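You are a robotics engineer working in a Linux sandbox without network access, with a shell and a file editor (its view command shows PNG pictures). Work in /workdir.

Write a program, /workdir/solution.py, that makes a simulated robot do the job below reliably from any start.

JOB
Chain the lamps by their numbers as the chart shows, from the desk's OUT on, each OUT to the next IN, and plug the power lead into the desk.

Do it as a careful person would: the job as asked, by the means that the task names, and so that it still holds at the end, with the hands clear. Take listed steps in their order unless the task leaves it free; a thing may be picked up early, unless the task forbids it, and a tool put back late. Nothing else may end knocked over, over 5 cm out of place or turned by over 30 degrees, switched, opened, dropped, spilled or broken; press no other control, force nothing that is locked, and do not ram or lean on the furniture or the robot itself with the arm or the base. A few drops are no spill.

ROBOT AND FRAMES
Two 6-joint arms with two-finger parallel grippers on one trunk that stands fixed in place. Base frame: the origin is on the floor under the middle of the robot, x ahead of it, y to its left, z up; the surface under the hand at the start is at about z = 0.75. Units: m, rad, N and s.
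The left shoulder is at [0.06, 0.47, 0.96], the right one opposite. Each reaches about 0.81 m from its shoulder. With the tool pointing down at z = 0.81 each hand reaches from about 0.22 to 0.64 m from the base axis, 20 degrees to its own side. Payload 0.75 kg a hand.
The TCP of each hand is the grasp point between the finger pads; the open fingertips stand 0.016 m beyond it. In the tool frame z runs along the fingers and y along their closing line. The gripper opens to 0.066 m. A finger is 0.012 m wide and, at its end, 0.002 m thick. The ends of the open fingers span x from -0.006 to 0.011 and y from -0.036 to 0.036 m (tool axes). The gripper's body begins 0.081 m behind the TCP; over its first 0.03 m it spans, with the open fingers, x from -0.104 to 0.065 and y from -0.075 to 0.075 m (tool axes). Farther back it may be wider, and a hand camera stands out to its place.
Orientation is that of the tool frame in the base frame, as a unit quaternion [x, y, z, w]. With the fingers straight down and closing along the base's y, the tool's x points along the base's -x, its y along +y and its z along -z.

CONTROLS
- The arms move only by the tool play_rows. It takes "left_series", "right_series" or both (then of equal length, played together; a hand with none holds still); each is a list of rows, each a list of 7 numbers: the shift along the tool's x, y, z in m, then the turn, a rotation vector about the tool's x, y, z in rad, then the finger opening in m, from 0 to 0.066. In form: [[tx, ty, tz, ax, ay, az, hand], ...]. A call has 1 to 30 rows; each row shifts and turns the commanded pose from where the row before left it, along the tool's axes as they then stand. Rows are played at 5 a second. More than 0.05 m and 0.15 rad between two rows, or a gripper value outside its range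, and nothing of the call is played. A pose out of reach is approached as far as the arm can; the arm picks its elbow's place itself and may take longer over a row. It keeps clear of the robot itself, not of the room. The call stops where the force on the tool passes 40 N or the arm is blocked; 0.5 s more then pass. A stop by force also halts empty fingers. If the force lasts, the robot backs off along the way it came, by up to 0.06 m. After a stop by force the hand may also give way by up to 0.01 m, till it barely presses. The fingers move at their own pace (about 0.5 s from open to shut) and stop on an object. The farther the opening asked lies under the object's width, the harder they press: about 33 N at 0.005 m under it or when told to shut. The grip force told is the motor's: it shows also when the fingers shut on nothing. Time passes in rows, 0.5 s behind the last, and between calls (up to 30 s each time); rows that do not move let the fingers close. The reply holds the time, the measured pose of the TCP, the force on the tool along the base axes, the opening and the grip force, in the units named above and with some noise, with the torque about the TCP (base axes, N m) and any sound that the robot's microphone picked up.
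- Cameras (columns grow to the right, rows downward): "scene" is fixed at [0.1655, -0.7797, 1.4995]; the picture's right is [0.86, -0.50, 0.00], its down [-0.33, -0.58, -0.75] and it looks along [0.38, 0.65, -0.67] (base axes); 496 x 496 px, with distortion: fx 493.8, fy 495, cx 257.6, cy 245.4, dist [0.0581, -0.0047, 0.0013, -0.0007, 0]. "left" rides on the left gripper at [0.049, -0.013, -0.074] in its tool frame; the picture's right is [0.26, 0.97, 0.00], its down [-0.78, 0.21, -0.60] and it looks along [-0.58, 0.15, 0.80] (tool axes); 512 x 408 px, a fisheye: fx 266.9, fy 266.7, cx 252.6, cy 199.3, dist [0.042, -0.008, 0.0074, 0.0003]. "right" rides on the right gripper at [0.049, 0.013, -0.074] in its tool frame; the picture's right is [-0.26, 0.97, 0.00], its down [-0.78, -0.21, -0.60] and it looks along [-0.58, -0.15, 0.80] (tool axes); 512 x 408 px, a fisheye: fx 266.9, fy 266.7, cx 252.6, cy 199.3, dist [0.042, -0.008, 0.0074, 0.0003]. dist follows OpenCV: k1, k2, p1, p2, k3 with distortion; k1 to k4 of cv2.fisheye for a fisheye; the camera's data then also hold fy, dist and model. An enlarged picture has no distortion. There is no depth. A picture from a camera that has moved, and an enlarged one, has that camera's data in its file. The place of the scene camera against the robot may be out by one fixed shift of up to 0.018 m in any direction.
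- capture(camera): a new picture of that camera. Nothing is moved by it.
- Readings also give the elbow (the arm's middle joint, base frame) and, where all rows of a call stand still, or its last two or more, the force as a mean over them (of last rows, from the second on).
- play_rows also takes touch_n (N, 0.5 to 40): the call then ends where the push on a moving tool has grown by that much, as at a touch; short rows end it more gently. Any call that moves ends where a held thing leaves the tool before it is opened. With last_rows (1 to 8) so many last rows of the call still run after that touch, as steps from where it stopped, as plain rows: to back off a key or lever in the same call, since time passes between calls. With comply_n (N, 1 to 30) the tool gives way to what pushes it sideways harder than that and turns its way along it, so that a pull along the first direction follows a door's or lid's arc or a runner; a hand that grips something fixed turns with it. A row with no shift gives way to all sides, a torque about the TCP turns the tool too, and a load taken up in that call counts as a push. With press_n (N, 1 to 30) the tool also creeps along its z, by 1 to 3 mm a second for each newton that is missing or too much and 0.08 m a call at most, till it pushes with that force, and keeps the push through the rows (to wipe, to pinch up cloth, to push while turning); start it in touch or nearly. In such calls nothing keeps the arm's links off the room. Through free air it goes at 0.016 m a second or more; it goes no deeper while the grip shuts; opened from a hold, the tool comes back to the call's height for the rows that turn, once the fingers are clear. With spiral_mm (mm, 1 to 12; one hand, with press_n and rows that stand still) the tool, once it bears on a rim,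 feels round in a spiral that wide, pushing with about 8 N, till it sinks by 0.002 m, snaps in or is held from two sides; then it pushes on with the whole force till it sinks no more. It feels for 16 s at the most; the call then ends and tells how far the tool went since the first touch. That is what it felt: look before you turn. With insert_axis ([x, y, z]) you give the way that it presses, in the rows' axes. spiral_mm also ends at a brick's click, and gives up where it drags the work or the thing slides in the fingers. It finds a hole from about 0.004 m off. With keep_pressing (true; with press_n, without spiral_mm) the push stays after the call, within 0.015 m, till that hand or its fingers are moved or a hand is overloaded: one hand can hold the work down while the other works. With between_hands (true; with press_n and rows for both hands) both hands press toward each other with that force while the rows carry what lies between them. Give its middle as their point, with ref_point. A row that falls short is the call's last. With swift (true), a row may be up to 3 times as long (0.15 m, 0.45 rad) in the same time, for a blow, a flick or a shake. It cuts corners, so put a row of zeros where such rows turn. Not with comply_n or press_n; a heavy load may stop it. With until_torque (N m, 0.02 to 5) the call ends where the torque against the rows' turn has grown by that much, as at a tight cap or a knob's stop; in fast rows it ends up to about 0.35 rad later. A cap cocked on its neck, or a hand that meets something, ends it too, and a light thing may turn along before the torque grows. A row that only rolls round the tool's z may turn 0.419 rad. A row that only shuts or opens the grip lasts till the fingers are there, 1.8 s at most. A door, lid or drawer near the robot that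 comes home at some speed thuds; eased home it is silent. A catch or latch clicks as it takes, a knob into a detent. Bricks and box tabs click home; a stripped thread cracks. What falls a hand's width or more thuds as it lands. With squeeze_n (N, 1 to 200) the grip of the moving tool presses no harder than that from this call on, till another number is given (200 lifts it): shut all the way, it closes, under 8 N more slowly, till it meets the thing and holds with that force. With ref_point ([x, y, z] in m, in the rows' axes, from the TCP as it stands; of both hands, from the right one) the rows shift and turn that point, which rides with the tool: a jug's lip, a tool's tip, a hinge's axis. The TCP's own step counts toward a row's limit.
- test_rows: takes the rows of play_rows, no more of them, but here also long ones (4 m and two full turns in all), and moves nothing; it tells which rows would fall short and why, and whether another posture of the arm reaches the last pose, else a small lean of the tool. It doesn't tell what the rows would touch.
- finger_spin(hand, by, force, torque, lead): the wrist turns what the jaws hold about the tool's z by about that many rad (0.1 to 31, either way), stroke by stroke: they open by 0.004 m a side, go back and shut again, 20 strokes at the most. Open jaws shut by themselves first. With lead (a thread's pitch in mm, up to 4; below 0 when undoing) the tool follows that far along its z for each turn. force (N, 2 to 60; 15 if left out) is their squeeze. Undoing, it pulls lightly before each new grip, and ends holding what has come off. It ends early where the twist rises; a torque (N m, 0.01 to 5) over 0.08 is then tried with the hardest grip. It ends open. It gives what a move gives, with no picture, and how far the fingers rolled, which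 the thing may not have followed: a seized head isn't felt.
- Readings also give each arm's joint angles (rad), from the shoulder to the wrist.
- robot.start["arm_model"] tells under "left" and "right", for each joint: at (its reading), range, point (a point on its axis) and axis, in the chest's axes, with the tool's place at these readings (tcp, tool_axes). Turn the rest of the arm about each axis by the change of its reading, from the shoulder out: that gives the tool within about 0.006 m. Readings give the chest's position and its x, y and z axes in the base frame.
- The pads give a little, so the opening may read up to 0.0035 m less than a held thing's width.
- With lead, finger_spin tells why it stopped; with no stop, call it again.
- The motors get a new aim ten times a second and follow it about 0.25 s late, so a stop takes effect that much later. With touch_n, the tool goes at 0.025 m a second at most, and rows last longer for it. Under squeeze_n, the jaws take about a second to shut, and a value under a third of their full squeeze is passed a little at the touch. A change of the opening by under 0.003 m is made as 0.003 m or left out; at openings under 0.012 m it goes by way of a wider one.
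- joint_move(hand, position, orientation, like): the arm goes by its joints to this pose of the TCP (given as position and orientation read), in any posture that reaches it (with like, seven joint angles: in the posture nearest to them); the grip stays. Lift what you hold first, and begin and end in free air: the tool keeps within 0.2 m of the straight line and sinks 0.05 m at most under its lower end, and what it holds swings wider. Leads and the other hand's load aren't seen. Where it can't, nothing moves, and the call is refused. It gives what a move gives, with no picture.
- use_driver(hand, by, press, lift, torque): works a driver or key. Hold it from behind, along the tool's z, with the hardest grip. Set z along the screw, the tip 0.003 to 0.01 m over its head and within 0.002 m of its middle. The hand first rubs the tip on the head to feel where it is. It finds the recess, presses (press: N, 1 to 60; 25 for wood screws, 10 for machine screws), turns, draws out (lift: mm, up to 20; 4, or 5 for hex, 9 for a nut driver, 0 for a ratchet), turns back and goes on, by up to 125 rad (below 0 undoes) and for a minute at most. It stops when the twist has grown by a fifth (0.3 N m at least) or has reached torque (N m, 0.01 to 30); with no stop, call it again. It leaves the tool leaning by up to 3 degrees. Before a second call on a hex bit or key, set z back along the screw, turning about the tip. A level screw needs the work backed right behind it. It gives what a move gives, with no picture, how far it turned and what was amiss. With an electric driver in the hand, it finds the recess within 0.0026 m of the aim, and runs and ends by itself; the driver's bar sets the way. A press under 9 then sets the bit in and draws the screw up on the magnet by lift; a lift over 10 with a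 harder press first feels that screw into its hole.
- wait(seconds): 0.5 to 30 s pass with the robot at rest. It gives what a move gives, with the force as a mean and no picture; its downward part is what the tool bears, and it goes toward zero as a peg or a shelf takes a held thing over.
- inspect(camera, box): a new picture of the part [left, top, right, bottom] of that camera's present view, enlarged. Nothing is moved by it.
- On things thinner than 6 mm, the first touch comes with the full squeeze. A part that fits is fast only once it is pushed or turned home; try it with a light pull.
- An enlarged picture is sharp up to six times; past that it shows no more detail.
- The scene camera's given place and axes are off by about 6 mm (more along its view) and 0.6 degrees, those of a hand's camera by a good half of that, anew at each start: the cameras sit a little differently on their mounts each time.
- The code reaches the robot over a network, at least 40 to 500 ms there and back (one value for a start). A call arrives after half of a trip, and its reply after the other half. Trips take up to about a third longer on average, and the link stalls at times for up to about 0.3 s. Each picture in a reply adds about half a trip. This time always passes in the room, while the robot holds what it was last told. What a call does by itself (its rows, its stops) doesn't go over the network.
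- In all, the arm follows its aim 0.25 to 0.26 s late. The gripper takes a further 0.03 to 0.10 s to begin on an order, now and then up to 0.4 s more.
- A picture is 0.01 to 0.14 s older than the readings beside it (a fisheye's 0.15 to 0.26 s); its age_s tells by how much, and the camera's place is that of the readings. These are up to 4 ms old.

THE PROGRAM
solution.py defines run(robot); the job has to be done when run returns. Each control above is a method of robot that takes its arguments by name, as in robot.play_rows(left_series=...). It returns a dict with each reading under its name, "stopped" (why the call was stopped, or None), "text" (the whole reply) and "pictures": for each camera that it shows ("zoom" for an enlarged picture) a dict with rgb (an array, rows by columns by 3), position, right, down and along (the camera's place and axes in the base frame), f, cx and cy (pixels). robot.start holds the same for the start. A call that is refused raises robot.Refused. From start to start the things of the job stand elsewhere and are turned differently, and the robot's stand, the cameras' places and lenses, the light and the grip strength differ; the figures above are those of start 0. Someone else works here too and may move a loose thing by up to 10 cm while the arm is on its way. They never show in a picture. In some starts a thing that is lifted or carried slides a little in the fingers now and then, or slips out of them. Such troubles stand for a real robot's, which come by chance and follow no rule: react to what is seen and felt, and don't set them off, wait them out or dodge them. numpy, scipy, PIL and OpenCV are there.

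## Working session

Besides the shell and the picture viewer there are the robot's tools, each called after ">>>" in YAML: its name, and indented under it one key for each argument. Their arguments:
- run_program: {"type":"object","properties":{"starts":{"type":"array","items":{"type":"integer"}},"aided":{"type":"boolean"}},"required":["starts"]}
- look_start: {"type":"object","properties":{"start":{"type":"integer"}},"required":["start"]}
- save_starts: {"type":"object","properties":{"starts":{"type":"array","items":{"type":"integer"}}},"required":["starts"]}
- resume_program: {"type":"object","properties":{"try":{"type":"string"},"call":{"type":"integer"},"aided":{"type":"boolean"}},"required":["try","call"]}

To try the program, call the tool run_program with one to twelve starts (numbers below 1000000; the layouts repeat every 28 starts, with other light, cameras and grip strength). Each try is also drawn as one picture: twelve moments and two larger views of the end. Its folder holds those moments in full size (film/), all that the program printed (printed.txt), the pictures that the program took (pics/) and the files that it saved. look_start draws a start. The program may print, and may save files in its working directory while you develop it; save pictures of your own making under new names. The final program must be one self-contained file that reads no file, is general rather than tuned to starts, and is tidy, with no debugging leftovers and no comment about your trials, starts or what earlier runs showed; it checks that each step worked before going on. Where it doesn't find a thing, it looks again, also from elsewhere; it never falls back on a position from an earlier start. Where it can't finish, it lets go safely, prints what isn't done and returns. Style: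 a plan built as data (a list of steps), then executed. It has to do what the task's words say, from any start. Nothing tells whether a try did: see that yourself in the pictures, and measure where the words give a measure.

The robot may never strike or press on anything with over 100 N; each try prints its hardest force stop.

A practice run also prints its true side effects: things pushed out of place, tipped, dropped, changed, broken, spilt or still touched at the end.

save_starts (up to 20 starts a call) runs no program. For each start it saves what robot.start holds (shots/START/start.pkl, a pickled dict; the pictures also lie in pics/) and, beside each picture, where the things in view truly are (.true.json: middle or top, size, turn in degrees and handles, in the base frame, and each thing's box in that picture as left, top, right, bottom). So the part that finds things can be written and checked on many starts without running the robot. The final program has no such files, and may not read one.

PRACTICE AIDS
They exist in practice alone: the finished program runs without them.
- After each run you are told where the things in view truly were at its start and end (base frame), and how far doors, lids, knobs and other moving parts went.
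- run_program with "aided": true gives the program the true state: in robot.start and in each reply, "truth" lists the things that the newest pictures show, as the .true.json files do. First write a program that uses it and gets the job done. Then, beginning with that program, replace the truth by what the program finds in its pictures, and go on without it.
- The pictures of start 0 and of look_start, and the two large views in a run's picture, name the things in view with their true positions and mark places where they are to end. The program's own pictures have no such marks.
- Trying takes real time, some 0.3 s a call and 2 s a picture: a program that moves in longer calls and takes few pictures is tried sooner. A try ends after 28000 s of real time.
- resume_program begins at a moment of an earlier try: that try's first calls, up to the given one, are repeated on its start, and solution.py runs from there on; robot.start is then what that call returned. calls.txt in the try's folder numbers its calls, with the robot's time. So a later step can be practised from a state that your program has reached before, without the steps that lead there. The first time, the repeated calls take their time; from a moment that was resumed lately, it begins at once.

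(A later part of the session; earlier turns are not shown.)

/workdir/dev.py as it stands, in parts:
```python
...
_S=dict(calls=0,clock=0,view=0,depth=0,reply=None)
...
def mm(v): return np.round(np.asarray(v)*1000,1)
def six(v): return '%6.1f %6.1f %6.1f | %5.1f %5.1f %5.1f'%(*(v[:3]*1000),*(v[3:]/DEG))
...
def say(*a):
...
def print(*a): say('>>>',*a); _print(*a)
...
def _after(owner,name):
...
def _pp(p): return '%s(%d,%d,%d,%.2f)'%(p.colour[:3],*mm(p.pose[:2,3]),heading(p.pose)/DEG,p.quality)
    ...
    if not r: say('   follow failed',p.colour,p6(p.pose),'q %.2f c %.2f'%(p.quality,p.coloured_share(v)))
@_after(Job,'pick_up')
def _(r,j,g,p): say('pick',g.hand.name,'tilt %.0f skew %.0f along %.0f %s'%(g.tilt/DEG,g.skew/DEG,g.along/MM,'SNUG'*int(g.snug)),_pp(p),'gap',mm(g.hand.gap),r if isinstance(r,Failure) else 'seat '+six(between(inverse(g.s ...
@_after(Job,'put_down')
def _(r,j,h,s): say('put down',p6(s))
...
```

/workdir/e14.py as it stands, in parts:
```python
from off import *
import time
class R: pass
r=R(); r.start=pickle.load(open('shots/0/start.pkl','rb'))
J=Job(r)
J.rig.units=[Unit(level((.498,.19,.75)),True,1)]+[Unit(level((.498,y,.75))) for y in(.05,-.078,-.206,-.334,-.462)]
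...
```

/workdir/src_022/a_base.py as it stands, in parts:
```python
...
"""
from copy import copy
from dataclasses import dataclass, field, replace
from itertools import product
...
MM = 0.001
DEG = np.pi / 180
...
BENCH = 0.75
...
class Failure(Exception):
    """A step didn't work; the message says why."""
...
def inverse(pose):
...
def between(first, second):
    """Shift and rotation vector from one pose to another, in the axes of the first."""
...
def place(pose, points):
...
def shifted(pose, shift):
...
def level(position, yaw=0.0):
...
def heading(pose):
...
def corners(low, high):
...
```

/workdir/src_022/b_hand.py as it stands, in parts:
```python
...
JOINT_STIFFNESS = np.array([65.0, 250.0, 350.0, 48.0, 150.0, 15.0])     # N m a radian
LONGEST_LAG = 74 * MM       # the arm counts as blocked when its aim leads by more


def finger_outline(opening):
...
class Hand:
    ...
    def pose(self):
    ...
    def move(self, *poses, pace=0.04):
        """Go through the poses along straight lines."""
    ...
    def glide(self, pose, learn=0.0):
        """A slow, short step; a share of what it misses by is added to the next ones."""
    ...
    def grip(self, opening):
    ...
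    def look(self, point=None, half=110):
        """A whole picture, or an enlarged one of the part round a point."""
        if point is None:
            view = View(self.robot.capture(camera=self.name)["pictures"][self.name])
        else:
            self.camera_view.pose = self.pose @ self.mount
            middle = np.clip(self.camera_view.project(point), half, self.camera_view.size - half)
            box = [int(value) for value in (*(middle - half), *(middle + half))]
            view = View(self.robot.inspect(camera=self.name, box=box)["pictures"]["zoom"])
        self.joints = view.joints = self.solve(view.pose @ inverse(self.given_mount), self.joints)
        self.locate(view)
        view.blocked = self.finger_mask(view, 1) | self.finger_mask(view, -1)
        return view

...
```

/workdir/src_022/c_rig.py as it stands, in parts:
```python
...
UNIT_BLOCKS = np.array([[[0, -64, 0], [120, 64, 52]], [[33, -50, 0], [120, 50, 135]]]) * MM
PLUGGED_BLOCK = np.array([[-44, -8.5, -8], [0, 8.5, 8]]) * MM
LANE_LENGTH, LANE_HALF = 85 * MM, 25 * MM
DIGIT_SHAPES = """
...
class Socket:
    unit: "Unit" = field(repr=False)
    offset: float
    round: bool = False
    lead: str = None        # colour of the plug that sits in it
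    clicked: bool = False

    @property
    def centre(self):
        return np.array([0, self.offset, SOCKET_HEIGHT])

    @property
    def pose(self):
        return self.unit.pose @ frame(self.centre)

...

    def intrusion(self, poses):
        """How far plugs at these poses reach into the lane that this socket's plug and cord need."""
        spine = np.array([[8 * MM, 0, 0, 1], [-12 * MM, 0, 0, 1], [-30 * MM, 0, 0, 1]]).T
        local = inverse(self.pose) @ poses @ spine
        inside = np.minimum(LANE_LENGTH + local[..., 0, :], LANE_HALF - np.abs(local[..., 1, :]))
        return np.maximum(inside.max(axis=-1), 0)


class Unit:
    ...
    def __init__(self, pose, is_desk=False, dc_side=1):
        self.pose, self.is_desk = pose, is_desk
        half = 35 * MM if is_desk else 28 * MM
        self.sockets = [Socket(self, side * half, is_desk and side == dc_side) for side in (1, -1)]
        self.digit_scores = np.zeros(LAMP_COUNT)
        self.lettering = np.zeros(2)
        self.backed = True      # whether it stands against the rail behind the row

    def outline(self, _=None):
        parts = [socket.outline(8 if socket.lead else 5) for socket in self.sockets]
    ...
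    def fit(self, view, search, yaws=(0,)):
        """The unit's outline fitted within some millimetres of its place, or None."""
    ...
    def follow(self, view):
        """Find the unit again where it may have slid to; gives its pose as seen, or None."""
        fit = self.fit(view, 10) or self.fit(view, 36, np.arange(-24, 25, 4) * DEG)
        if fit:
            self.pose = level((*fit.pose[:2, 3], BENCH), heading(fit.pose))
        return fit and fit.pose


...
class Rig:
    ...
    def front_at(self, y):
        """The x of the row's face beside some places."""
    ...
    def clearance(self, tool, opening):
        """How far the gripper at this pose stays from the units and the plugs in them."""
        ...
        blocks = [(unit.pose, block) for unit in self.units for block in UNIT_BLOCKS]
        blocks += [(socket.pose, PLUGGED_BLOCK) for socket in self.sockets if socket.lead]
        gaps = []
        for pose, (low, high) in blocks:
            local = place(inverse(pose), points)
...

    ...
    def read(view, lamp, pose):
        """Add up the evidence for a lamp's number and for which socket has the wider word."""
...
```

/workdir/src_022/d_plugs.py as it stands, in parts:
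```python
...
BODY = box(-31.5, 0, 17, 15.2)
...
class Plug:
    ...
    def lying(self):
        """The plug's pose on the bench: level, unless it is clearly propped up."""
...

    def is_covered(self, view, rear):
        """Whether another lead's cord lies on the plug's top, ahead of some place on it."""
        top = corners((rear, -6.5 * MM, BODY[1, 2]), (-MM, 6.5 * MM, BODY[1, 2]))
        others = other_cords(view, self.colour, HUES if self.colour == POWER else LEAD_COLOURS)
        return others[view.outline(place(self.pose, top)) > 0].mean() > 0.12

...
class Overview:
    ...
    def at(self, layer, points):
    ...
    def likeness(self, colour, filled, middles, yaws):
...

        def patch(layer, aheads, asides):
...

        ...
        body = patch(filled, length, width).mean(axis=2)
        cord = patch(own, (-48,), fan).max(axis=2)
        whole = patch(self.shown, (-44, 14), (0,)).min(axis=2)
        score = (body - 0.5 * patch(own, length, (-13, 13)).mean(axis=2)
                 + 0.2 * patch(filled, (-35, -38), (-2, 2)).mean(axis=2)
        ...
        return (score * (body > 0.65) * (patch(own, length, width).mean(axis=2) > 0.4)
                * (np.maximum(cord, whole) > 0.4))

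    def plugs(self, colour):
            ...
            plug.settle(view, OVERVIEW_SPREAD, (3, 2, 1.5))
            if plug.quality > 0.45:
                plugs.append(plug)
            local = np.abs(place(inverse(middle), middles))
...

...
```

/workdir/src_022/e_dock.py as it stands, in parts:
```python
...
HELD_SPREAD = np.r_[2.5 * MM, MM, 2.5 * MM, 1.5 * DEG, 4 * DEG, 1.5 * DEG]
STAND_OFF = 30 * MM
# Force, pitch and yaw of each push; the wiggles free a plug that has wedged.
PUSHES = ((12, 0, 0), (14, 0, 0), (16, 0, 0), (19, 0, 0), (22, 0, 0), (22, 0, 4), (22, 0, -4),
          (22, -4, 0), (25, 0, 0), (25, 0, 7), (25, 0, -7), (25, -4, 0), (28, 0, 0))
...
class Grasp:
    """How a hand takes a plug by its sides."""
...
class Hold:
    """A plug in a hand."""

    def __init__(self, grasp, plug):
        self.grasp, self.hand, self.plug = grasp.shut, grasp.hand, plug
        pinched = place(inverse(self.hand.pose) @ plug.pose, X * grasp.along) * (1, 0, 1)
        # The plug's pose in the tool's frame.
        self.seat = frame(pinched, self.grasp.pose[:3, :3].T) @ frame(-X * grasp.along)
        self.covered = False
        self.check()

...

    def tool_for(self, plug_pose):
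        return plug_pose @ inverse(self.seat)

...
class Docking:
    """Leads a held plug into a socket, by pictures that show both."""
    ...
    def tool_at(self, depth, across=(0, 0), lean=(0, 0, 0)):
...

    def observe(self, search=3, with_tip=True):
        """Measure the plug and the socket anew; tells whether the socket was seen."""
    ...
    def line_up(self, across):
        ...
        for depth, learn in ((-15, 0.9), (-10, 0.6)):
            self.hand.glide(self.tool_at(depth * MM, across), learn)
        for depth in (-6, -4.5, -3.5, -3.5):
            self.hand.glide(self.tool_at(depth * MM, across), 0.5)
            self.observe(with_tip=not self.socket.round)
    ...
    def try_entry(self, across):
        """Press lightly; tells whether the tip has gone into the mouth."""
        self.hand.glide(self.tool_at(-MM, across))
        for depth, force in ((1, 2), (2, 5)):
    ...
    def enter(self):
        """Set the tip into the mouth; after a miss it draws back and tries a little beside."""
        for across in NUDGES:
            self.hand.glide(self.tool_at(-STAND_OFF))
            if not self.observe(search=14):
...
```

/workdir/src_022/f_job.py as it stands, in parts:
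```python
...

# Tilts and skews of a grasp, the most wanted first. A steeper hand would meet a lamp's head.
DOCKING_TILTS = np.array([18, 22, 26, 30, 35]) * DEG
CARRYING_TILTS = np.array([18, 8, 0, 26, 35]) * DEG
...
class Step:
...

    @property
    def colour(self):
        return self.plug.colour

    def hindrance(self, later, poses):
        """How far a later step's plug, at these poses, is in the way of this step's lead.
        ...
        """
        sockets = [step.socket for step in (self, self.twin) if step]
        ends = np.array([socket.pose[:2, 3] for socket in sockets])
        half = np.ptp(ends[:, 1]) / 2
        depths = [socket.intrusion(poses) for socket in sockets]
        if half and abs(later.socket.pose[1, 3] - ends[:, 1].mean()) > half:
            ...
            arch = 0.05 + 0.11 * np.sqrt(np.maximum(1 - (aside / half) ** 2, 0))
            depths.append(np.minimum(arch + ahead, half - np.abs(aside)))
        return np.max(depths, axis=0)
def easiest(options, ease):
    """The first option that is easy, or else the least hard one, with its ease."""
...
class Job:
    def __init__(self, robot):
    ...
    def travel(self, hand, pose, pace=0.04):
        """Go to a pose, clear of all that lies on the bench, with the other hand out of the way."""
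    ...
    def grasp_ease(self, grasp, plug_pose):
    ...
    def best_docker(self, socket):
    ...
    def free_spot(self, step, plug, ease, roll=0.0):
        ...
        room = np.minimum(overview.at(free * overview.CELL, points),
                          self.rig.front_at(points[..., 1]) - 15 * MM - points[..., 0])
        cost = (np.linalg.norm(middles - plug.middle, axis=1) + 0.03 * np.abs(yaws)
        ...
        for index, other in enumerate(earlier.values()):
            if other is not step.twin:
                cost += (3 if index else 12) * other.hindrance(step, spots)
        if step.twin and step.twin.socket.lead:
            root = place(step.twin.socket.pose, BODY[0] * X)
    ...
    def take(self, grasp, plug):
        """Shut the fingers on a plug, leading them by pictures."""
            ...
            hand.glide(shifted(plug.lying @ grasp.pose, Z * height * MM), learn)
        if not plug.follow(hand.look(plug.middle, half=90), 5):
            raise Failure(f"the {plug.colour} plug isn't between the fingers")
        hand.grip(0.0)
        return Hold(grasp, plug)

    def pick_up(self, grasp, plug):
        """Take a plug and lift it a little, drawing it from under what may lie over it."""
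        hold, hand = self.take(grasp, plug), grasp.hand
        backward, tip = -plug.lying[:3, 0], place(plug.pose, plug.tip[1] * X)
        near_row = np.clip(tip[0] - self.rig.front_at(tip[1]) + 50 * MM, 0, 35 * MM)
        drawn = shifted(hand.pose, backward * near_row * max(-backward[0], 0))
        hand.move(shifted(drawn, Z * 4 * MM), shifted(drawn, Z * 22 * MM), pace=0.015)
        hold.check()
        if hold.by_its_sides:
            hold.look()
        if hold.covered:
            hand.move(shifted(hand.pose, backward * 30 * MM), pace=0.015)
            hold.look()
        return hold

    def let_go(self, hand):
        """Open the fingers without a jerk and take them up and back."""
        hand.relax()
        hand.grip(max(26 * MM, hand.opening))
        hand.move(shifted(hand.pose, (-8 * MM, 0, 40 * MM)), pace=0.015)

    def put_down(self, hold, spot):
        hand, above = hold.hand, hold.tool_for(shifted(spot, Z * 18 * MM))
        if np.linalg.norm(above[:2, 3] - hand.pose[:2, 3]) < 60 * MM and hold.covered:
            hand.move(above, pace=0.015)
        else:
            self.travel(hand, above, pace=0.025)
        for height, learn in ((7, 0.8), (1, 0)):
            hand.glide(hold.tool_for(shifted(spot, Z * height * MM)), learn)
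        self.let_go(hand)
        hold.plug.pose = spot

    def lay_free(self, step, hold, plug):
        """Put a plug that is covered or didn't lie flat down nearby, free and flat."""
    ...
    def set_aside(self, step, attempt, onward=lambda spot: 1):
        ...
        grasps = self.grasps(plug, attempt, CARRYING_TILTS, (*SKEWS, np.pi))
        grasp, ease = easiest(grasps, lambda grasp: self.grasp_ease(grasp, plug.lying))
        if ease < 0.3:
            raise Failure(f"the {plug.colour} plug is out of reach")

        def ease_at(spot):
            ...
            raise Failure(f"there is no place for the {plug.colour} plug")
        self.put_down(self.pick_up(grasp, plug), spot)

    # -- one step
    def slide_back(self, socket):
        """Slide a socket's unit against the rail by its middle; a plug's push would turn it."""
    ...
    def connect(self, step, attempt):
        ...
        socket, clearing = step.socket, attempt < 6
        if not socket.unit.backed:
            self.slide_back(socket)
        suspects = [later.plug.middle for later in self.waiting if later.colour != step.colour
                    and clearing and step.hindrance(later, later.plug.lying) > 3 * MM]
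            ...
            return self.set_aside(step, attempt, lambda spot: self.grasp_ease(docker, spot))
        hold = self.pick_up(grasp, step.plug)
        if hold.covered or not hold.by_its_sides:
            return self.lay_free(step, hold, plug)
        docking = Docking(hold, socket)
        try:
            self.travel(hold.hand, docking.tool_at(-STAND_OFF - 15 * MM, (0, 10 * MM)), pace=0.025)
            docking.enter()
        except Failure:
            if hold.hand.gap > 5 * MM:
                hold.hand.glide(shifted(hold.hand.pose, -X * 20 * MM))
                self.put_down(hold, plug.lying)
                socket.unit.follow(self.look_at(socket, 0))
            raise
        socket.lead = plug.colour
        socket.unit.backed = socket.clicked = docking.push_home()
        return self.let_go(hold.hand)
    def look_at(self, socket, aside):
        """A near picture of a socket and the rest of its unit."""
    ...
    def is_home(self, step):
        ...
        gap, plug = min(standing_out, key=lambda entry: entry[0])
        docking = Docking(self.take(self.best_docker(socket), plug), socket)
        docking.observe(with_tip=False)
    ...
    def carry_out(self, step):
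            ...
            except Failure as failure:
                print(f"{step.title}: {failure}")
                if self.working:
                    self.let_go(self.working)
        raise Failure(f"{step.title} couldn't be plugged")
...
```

```bash
cd /workdir && python3 - <<'E'
def sub(f,a,b,n=1):
    s=open(f).read(); assert s.count(a)==n,(f,a,s.count(a)); open(f,'w').write(s.replace(a,b))
A,B,C,D,Ee,F=['src/'+n+'.py' for n in 'a_base b_hand c_rig d_plugs e_dock f_job'.split()]
sub(A,"from copy import copy\n","import time\nfrom contextlib import contextmanager\nfrom copy import copy\n")
sub(B,"LONGEST_LAG = 74 * MM       # the arm counts as blocked when its aim leads by more\n",
"""LONGEST_LAG = 74 * MM       # the arm counts as blocked when its aim leads by more
SETTLING_TIME = 0.55        # a picture is older than its readings, so the arm must have rested
""")
sub(B,'''        """A whole picture, or an enlarged one of the part round a point."""
''','''        """A whole picture, or an enlarged one of the part round a point."""
        time.sleep(SETTLING_TIME)
''')
# plugged blocks
sub(C,"PLUGGED_BLOCK = np.array([[-44, -8.5, -8], [0, 8.5, 8]]) * MM\n",
"PLUGGED_BLOCKS = np.array([[[-32, -8.5, -8], [0, 8.5, 8]], [[-44, -4, -4], [0, 4, 4]]]) * MM\n")
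sub(C,"        blocks += [(socket.pose, PLUGGED_BLOCK) for socket in self.sockets if socket.lead]\n",
"""        blocks += [(socket.pose, block) for socket in self.sockets if socket.lead
                   for block in PLUGGED_BLOCKS]
""")
sub(C,"    clicked: bool = False\n","    grasp: \"Grasp\" = None   # how that plug was brought\n    clicked: bool = False\n")
sub(C,"    def intrusion(self, poses):","    def intrusion(self, poses, margin=0.0):")
sub(C,"        return np.maximum(inside.max(axis=-1), 0)","        return np.maximum(inside.max(axis=-1) + margin, 0)")
# overview
sub(D,"""        cord = patch(own, (-48,), fan).max(axis=2)
        whole = patch(self.shown, (-44, 14), (0,)).min(axis=2)
""","""        cord, more_cord = (patch(own, (back,), fan).max(axis=2) for back in (-48, -58))
        whole = patch(self.shown, (-44, 20), (0,)).min(axis=2)
""")
sub(D,"                * (np.maximum(cord, whole) > 0.4))","                * (np.maximum(np.minimum(cord, more_cord), whole) > 0.4))")
sub(D,"""            if plug.quality > 0.45:
""","""            ends = place(plug.pose, np.outer((-44 * MM, 14 * MM), X))
            plug.quality *= 0.8 + 0.2 * self.at(self.shown, ends).min()
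            if plug.quality > 0.45:
""")
sub(D,'''    def is_covered(self, view, rear):
        """Whether another lead's cord lies on the plug's top, ahead of some place on it."""
        top = corners((rear, -6.5 * MM, BODY[1, 2]), (-MM, 6.5 * MM, BODY[1, 2]))
''','''    def is_covered(self, view, rear, front=-MM):
        """Whether another lead's cord lies over the plug, between two places along it."""
        top = corners((rear, -6.5 * MM, BODY[1, 2]), (front, 6.5 * MM, BODY[1, 2]))
''')
# hold
sub(Ee,"STAND_OFF = 30 * MM\n","STAND_OFF = 30 * MM\nSAFE_TILTS = (7 * DEG, 48 * DEG)    # a steeper hand would meet a lamp's head\n")
sub(Ee,'''    def __init__(self, grasp, plug):
        self.grasp, self.hand, self.plug = grasp.shut, grasp.hand, plug
''','''    def __init__(self, grasp, plug, view):
        self.grasp, self.hand, self.plug = grasp.shut, grasp.hand, plug
        self.taken_at = self.hand.pose
''')
sub(Ee,"        self.covered = False\n","        self.covered = plug.is_covered(view, -10 * MM, plug.tip[1, 0])\n")
sub(Ee,'''    def tool_for(self, plug_pose):''','''    @property
    def tilt(self):
        return np.arctan2(self.seat[2, 0], -self.seat[2, 2])

    def tool_for(self, plug_pose):''')
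sub(Ee,'''    def observe(self, search=3, with_tip=True):''','''    def approach(self, depth, across=(0, 0)):
        """The tool's pose with the tip before the mouth, if the plug still sits well."""
        if not SAFE_TILTS[0] < self.hold.tilt < SAFE_TILTS[1]:
            raise Failure(f"the {self.hold.plug.colour} plug has turned in the fingers")
        return self.tool_at(depth, across)

    def observe(self, search=3, with_tip=True):''')
sub(Ee,"self.hand.glide(self.tool_at(depth * MM, across), learn)","self.hand.glide(self.approach(depth * MM, across), learn)")
sub(Ee,"self.hand.glide(self.tool_at(depth * MM, across), 0.5)","self.hand.glide(self.approach(depth * MM, across), 0.5)")
sub(Ee,"self.hand.glide(self.tool_at(-MM, across))","self.hand.glide(self.approach(-MM, across))")
sub(Ee,"self.hand.glide(self.tool_at(-STAND_OFF))","self.hand.glide(self.approach(-STAND_OFF))")
# job
sub(F,"# Tilts and skews of a grasp, the most wanted first. A steeper hand would meet a lamp's head.\n","# Tilts and skews of a grasp, the most wanted first.\n")
sub(F,"    def hindrance(self, later, poses):","    def hindrance(self, later, poses, margin=0.0):")
sub(F,"if step]\n        ends","if step not in (None, later)]\n        ends")
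sub(F,"depths = [socket.intrusion(poses) for socket in sockets]","depths = [socket.intrusion(poses, margin) for socket in sockets]")
sub(F,"np.minimum(arch + ahead, half - np.abs(aside)))","np.minimum(arch + ahead, half - np.abs(aside)) + margin)")
sub(F,"self.rig.front_at(points[..., 1]) - 15 * MM - points[..., 0])","self.rig.front_at(points[..., 1]) - 30 * MM - points[..., 0])")
sub(F,"""            if other is not step.twin:
                cost += (3 if index else 12) * other.hindrance(step, spots)
""","""            cost += (3 if index else 12) * other.hindrance(step, spots, 8 * MM)
""")
sub(F,'''        if not plug.follow(hand.look(plug.middle, half=90), 5):
            raise Failure(f"the {plug.colour} plug isn't between the fingers")
        hand.grip(0.0)
        return Hold(grasp, plug)

    def pick_up(self, grasp, plug):
        """Take a plug and lift it a little, drawing it from under what may lie over it."""
        hold, hand = self.take(grasp, plug), grasp.hand
        backward, tip = -plug.lying[:3, 0], place(plug.pose, plug.tip[1] * X)
        near_row = np.clip(tip[0] - self.rig.front_at(tip[1]) + 50 * MM, 0, 35 * MM)
        drawn = shifted(hand.pose, backward * near_row * max(-backward[0], 0))
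''','''        view = hand.look(plug.middle, half=90)
        if not plug.follow(view, 5):
            raise Failure(f"the {plug.colour} plug isn't between the fingers")
        hand.grip(0.0)
        return Hold(grasp, plug, view)

    def lift(self, hold):
        """Lift a plug a little, drawing it from under what may lie over it."""
        hand, plug = hold.hand, hold.plug
        backward, tip = -plug.lying[:3, 0], place(plug.pose, plug.tip[1] * X)
        near_row = np.clip(tip[0] - self.rig.front_at(tip[1]) + 50 * MM, 0, 35 * MM)
        drawn = shifted(hand.pose, backward * max(-backward[0] * near_row, 25 * MM * hold.covered))
''')
sub(F,'''            hold.look()
        return hold

''','''            hold.look()

    @contextmanager
    def picked_up(self, grasp, plug):
        """Gives the hold on a lifted plug; if what follows fails, the plug is laid back."""
        hold, hand = self.take(grasp, plug), grasp.hand
        try:
            self.lift(hold)
            yield hold
        except Failure:
            if hand.opening == 0 and hand.gap > 5 * MM:
                hand.glide(shifted(hand.pose, -X * 20 * MM))
                self.carry(hold, shifted(hold.taken_at, Z * 20 * MM))
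                hand.glide(shifted(hold.taken_at, Z * 3 * MM))
            raise

''')
sub(F,'''    def put_down(self, hold, spot):
        hand, above = hold.hand, hold.tool_for(shifted(spot, Z * 18 * MM))
        if np.linalg.norm(above[:2, 3] - hand.pose[:2, 3]) < 60 * MM and hold.covered:
            hand.move(above, pace=0.015)
        else:
            self.travel(hand, above, pace=0.025)
        for height, learn in ((7, 0.8), (1, 0)):
            hand.glide(hold.tool_for(shifted(spot, Z * height * MM)), learn)
        self.let_go(hand)
''','''    def carry(self, hold, tool):
        """Go to a pose; a plug that has a cord over it is kept low, so as not to hoist that."""
        if np.linalg.norm(tool[:2, 3] - hold.hand.pose[:2, 3]) < 60 * MM and hold.covered:
            hold.hand.move(tool, pace=0.015)
        else:
            self.travel(hold.hand, tool, pace=0.025)

    def put_down(self, hold, spot):
        self.carry(hold, hold.tool_for(shifted(spot, Z * 18 * MM)))
        for height, learn in ((7, 0.8), (1, 0)):
            hold.hand.glide(hold.tool_for(shifted(spot, Z * height * MM)), learn)
        self.let_go(hold.hand)
''')
sub(F,'''        grasp, ease = easiest(grasps, lambda grasp: self.grasp_ease(grasp, plug.lying))
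        if ease < 0.3:
            raise Failure(f"the {plug.colour} plug is out of reach")
''','''        narrow = [replace(grasp, along=along * MM, snug=True)
                  for along in (-17, -24, -10, -29) for grasp in grasps]
        for options in (grasps, narrow):
            grasp, ease = easiest(options, lambda grasp: self.grasp_ease(grasp, plug.lying))
            if ease >= 0.3:
                break
        else:
            raise Failure(f"the {plug.colour} plug is out of reach")
''')
sub(F,"        self.put_down(self.pick_up(grasp, plug), spot)\n","        with self.picked_up(grasp, plug) as hold:\n            self.put_down(hold, spot)\n")
sub(F,'''        hold = self.pick_up(grasp, step.plug)
        if hold.covered or not hold.by_its_sides:
            return self.lay_free(step, hold, plug)
        docking = Docking(hold, socket)
        try:
            self.travel(hold.hand, docking.tool_at(-STAND_OFF - 15 * MM, (0, 10 * MM)), pace=0.025)
            docking.enter()
        except Failure:
            if hold.hand.gap > 5 * MM:
                hold.hand.glide(shifted(hold.hand.pose, -X * 20 * MM))
                self.put_down(hold, plug.lying)
                socket.unit.follow(self.look_at(socket, 0))
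            raise
        socket.lead = plug.colour
''','''        with self.picked_up(grasp, step.plug) as hold:
            if hold.covered or not hold.by_its_sides:
                return self.lay_free(step, hold, plug)
            docking = Docking(hold, socket)
            self.travel(hold.hand, docking.approach(-STAND_OFF - 15 * MM, (0, 10 * MM)), pace=0.025)
            docking.enter()
        socket.lead, socket.grasp = plug.colour, Grasp(grasp.hand, grasp.tilt)
''')
sub(F,'''        if not socket.unit.backed:
            self.slide_back(socket)
''','''        if socket.unit.doubted:
            socket.unit.follow(self.look_at(socket, 0))
        if not socket.unit.backed:
            self.slide_back(socket)
''')
sub(F,"self.take(self.best_docker(socket), plug)","self.take(socket.grasp, plug)")
sub(F,'''                print(f"{step.title}: {failure}")
''','''                print(f"{step.title}: {failure}")
                step.socket.unit.doubted = True
''')
sub(C,"        self.backed = True      # whether it stands against the rail behind the row\n","        self.backed = True      # whether it stands against the rail behind the row\n        self.doubted = False    # whether its place is to be looked up again\n")
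sub(C,"""            self.pose = level((*fit.pose[:2, 3], BENCH), heading(fit.pose))
""","""            self.pose, self.doubted = level((*fit.pose[:2, 3], BENCH), heading(fit.pose)), False
""")
s=open('dev.py').read()
a=s.index("@_after(Job,'pick_up')"); b=s.index("@_after(Job,'put_down')")
s=s[:a]+"""@_after(Job,'take')
def _(r,j,g,p): _S['take']='%s tilt %.0f skew %.0f along %.0f %s'%(g.hand.name,g.tilt/DEG,g.skew/DEG,g.along/MM,'SNUG'*int(g.snug))+('' if isinstance(r,Failure) else ' CROSSED'*int(r.covered))
@_after(Job,'lift')
def _(r,j,h): say('pick',_S['take'],_pp(h.plug),'gap',mm(h.hand.gap),r if isinstance(r,Failure) else 'seat '+six(between(inverse(h.grasp.pose),h.seat))+' COVERED'*int(h.covered))
"""+s[b:]
open('dev.py','w').write(s)
E
grep -n "other.hindrance\|earlier" src/f_job.py; sh build.sh
```

```text
280:        earlier = {other.colour: other for other in waiting[:waiting.index(step)]}
281:        for index, other in enumerate(earlier.values()):
282:            cost += (3 if index else 12) * other.hindrance(step, spots, 8 * MM)
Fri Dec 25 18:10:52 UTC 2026
```

```bash
cd /workdir && ls && wc -l src/*.py dev.py && cat build.sh && cat src/a_base.py
```

```text
ba.py
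ba2.py
ba3.py
ba_init.pkl
ba_out.pkl
bm.pkl
bm.py
bm_prep.py
build.sh
cal.py
dev.py
e1.py
e10.py
e11.py
e12.py
e13.py
e14.py
e15.py
e16.py
e17.py
e18.py
e19.py
e2.py
e20.py
e21.py
e22.py
e23.py
e24.py
e25.py
e26.py
e27.py
e28.py
e29.py
e3.py
e30.py
e31.py
e4.py
e5.py
e6.py
e7.py
e8.py
e9.py
exp.py
exp2.py
exp3.py
exp_ins.py
f1.py
f2.py
k1.py
k2.py
k3.py
k4.py
k5.py
kin.py
lib0.py
m1.py
m2.py
mont.py
off.py
p1.py
pics
pu.py
runs
s1.py
shots
solution.py
src
src_017
src_018
src_019
src_020
src_022
start0
t1.py
t10.py
t11.py
t12.py
t2.py
t3.py
t4.py
t5.py
t6.py
t7.py
t8.py
t9.py
tb.py
tr.sh
v
vw.py
  265 src/a_base.py
  250 src/b_hand.py
  319 src/c_rig.py
  318 src/d_plugs.py
  207 src/e_dock.py
  546 src/f_job.py
  109 dev.py
 2014 total
cd /workdir; cat src/*.py dev.py ${1:-exp.py} > solution.py; python3 -m pyflakes solution.py 2>/dev/null; python3 -c "import solution"; date
"""Chain the lamps from the desk's OUT by their numbers, then plug in the power lead.

Everything is found with the hand cameras. Lamps, plugs and fingertips are located by
fitting their known outlines to edges in the pictures. The lamps also serve as the gauge
on which each arm learns how far its true pose lies from its readings.
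"""
import time
from contextlib import contextmanager
from copy import copy
from dataclasses import dataclass, field, replace
from itertools import product

import cv2
import numpy as np
from scipy.ndimage import gaussian_filter1d, map_coordinates
from scipy.optimize import linear_sum_assignment
from scipy.spatial.transform import Rotation

MM = 0.001
DEG = np.pi / 180
X, Y, Z = np.eye(3)
BENCH = 0.75
WIDE_OPEN = 66 * MM


class Failure(Exception):
    """A step didn't work; the message says why."""


# ---------------------------------------------------------------- geometry

def turn(vector):
    return cv2.Rodrigues(np.asarray(vector, float))[0]


def frame(position=(0, 0, 0), rotation=np.eye(3)):
    pose = np.eye(4)
    pose[:3, :3], pose[:3, 3] = rotation, position
    return pose


def motion(six):
    """The pose of a shift and a rotation vector."""
    return frame(six[:3], turn(six[3:]))


def inverse(pose):
    return frame(-pose[:3, :3].T @ pose[:3, 3], pose[:3, :3].T)


def between(first, second):
    """Shift and rotation vector from one pose to another, in the axes of the first."""
    pose = inverse(first) @ second
    return np.r_[pose[:3, 3], Rotation.from_matrix(pose[:3, :3]).as_rotvec()]


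def place(pose, points):
    return np.asarray(points) @ pose[:3, :3].T + pose[:3, 3]


def shifted(pose, shift):
    return frame(pose[:3, 3] + shift, pose[:3, :3])


def level(position, yaw=0.0):
    return frame(position, turn(Z * yaw))


def heading(pose):
    return np.arctan2(pose[1, 0], pose[0, 0])


def pointing(position, tilt, yaw=0.0):
    """A tool pose with the fingers down, leaning ahead by tilt, turned about z by yaw."""
    return frame(position, turn(Z * yaw) @ turn(-Y * tilt) @ np.diag([-1.0, 1.0, -1.0]))


def unit_vector(vector):
    return vector / np.linalg.norm(vector, axis=-1, keepdims=True)


def corners(low, high):
    return np.array(list(product(*zip(low, high))))


def lattice(*halves, step=1.0):
    """Points of a grid round the origin; its half sizes and its step are in millimetres."""
    return np.array(list(product(*[np.arange(-half, half + step / 2, step) for half in halves]))) * MM


def pierces(eye, points, low, high):
    """Which of the lines from the eye through the points pass through a box."""
    steps = (np.array([low, high])[:, None] - eye) / (points - eye + 1e-12)
    return steps.min(axis=0).max(axis=1) < steps.max(axis=0).min(axis=1)


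# ---------------------------------------------------------------- pictures

def sample(image, pixels):
    """Interpolated values of a one-channel image at pixels given as column, row."""
    return map_coordinates(image, [pixels[..., 1], pixels[..., 0]], order=1, mode="nearest")


class View:
    """A picture with the pose of its camera and of the tool that carries it."""

    def __init__(self, picture):
        self.rgb = np.asarray(picture["rgb"], np.float32)
        self.grey = self.rgb.mean(axis=2)
        self.size = np.array(self.grey.shape[::-1])
        self.focal = np.array([picture["f"], picture.get("fy", picture["f"])])
        self.centre = np.array([picture["cx"], picture["cy"]])
        self.fisheye = np.array(picture["dist"]) if picture.get("model") == "fisheye" else None
        axes = np.column_stack([picture[name] for name in ("right", "down", "along")])
        self.pose = frame(picture["position"], Rotation.from_matrix(axes).as_matrix())
        self.joints = self.tool = self.blocked = None

    @property
    def eye(self):
        return self.pose[:3, 3]

    def project(self, points):
        local = place(inverse(self.pose), points)
        across, depth = local[..., :2], local[..., 2:]
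        if self.fisheye is None:
            return across / np.maximum(depth, MM) * self.focal + self.centre
        radius = np.maximum(np.linalg.norm(across, axis=-1, keepdims=True), 1e-9)
        angle = np.arctan2(radius, depth)
        bent = angle * np.polyval(np.r_[self.fisheye[::-1], 1], angle ** 2)
        return across / radius * bent * self.focal + self.centre

    def on_level(self, pixels, height):
        """Where the rays through these pixels meet a level plane."""
        across = (np.asarray(pixels, float) - self.centre) / self.focal
        if self.fisheye is not None:
            across = cv2.fisheye.undistortPoints(across[None], np.eye(3), self.fisheye)[0]
        rays = np.c_[across, np.ones(len(across))] @ self.pose[:3, :3].T
        return self.eye + rays * ((height - self.eye[2]) / np.minimum(rays[:, 2:], -1e-3))

    def shows(self, pixels, border=4):
        """Which pixels lie in the picture and not behind a finger."""
        inside = np.all((pixels > border) & (pixels < self.size - 1 - border), axis=-1)
        return inside & (sample(self.blocked, pixels) == 0)

    def outline(self, points):
        """Mask of the convex body that has these corners."""
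        mask = np.zeros(self.grey.shape, np.uint8)
        pixels = np.clip(self.project(points), -4000, 4000)
        cv2.fillConvexPoly(mask, cv2.convexHull(np.round(pixels).astype(np.int32)), 1)
        return mask


# ---------------------------------------------------------------- fitting outlines to edges
# An outline is an array with one row for each sample: its point, the edge's direction
# there, the direction in which the image's value is to fall, and 1 if any change will do.

def segment(start, end, falling, count, span=0.75):
    start, end = np.asarray(start, float), np.asarray(end, float)
    shares = 0.5 + np.linspace(-span, span, count)[:, None] / 2
    rest = np.r_[unit_vector(end - start), falling, 0]
    return np.c_[start + (end - start) * shares, np.tile(rest, (count, 1))]


def rectangle(centre, first, second, sign=1, count=5):
    """A rectangle with these half sides, bright inside (sign 1) or dark inside (-1)."""
    sides = ((first, second), (-first, second), (second, first), (-second, first))
    return np.vstack([segment(centre + out - along, centre + out + along,
                              sign * unit_vector(out), count) for out, along in sides])


def edge_normals(view, pose, edges):
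    """Pixels of an outline's samples, their normals, and the pixels a millimetre along these."""
    pixels = view.project(place(pose, edges[:, :3]))
    tangent = view.project(place(pose, edges[:, :3] + edges[:, 3:6] * MM)) - pixels
    falling = view.project(place(pose, edges[:, :3] + edges[:, 6:9] * MM)) - pixels
    normals = unit_vector(np.c_[-tangent[:, 1], tangent[:, 0]] + 1e-12)
    scale = np.sum(normals * falling, axis=1)
    return pixels, normals * np.sign(scale)[:, None], np.abs(scale)


def find_edges(view, image, pixels, normals, any_change, reach, least):
    """The steepest fall of the image along each normal, and whether it is a clear one."""
    extent = np.ceil(reach.max()) + 3
    offsets = np.arange(-extent, extent + 0.1, 0.5)
    lines = pixels[:, None] + normals[:, None] * offsets[:, None]

    def falls(layer):
        return -2 * gaussian_filter1d(sample(layer, lines), 1.6, axis=1, order=1)

    fall = falls(image)
    if any_change.any():
        change = np.linalg.norm([falls(view.rgb[..., layer]) for layer in range(3)], axis=0) / 1.5
        fall[any_change] = change[any_change]
    nearness = 1 - 0.3 * (offsets / reach[:, None]) ** 2
    best = np.where(np.abs(offsets) <= reach[:, None], fall * nearness, -1e3).argmax(axis=1)
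    before, peak, after = (fall[np.arange(len(best)), best + step] for step in (-1, 0, 1))
    bend = np.minimum(before - 2 * peak + after, -1e-6)
    found = offsets[best] + 0.5 * np.clip(0.5 * (before - after) / bend, -1, 1)
    clear = (peak > least) & (peak >= before - 0.3) & (peak >= after - 0.3)
    return pixels + normals * found[:, None], clear


def best_shift(view, image, pose, edges, shifts, depth=1.5 * MM, enough=50, toll=0.0):
    """The pose, among some shifted ones, whose outline shows most contrast, and that contrast.

    Each millimetre of shift costs the toll.
    """
    points = place(pose, edges[:, :3])[None] + shifts[:, None]
    across = edges[:, 6:9] @ pose[:3, :3].T * depth
    high, low = view.project(points - across), view.project(points + across)
    contrast = sample(image, high) - sample(image, low)
    if edges[:, 9].any():
        change = [sample(layer, high) - sample(layer, low) for layer in view.rgb.transpose(2, 0, 1)]
        contrast = np.where(edges[:, 9], np.linalg.norm(change, axis=0) / 1.5, contrast)
    contrast = np.clip(contrast / enough, -1, 1) * (view.shows(high) & view.shows(low))
    scores = contrast.mean(axis=1) - toll * np.linalg.norm(shifts, axis=1) / MM
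    return shifted(pose, shifts[scores.argmax()]), scores.max()


@dataclass
class Fit:
    pose: np.ndarray
    edges: np.ndarray
    agreeing: np.ndarray    # which samples lie on an edge
    visible: np.ndarray     # which samples the picture could show
    weights: np.ndarray     # the picture alone asks for weights @ between(pose, x) = target
    target: np.ndarray

    @property
    def share(self):
        return self.agreeing.sum() / max(self.visible.sum(), 1)


def fit_outline(view, image, pose, outline, spread, reaches, prior=None, least=4.0):
    """Refine a pose till outline(pose) lies on the image's edges.

    spread gives the standard deviations round the prior pose, along and about its axes;
    reaches gives, round by round, how many millimetres off an edge is looked for.
    """
    prior = pose if prior is None else prior
    stiffness = np.diag(1 / np.asarray(spread, float))
    for reach in reaches:
        edges = outline(pose)
        pixels, normals, scale = edge_normals(view, pose, edges)
        visible = view.shows(pixels) & (scale > 0.25)
        window = np.clip(scale * reach, 1.5, 40)
        found, clear = find_edges(view, image, pixels, normals, edges[:, 9] > 0, window, least)
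        noise = np.maximum(0.6, 0.2 * scale)
        for _ in range(3):
            points = edges[:, :3]
            pixels = view.project(place(pose, points))
            miss = np.sum((found - pixels) * normals, axis=1)
            slope = np.column_stack([
                np.sum((view.project(place(pose, points + axis * 1e-5)) - pixels) * normals, axis=1)
                for axis in (X, Y, Z)]) / 1e-5
            trust = (visible & clear) / (1 + (miss / (0.4 * window)) ** 2) / noise
            rows = np.c_[slope, np.cross(points, slope)] * trust[:, None]
            change = np.linalg.lstsq(np.vstack([rows, stiffness]),
                                     np.r_[miss * trust, -stiffness @ between(prior, pose)],
                                     rcond=None)[0]
            pose = pose @ motion(change)
    basis, weights = np.linalg.qr(rows)
    agreeing = visible & clear & (np.abs(miss) < np.maximum(1.0, 0.5 * scale))
    return Fit(pose, edges, agreeing, visible, weights, basis.T @ (miss * trust - rows @ change))
```

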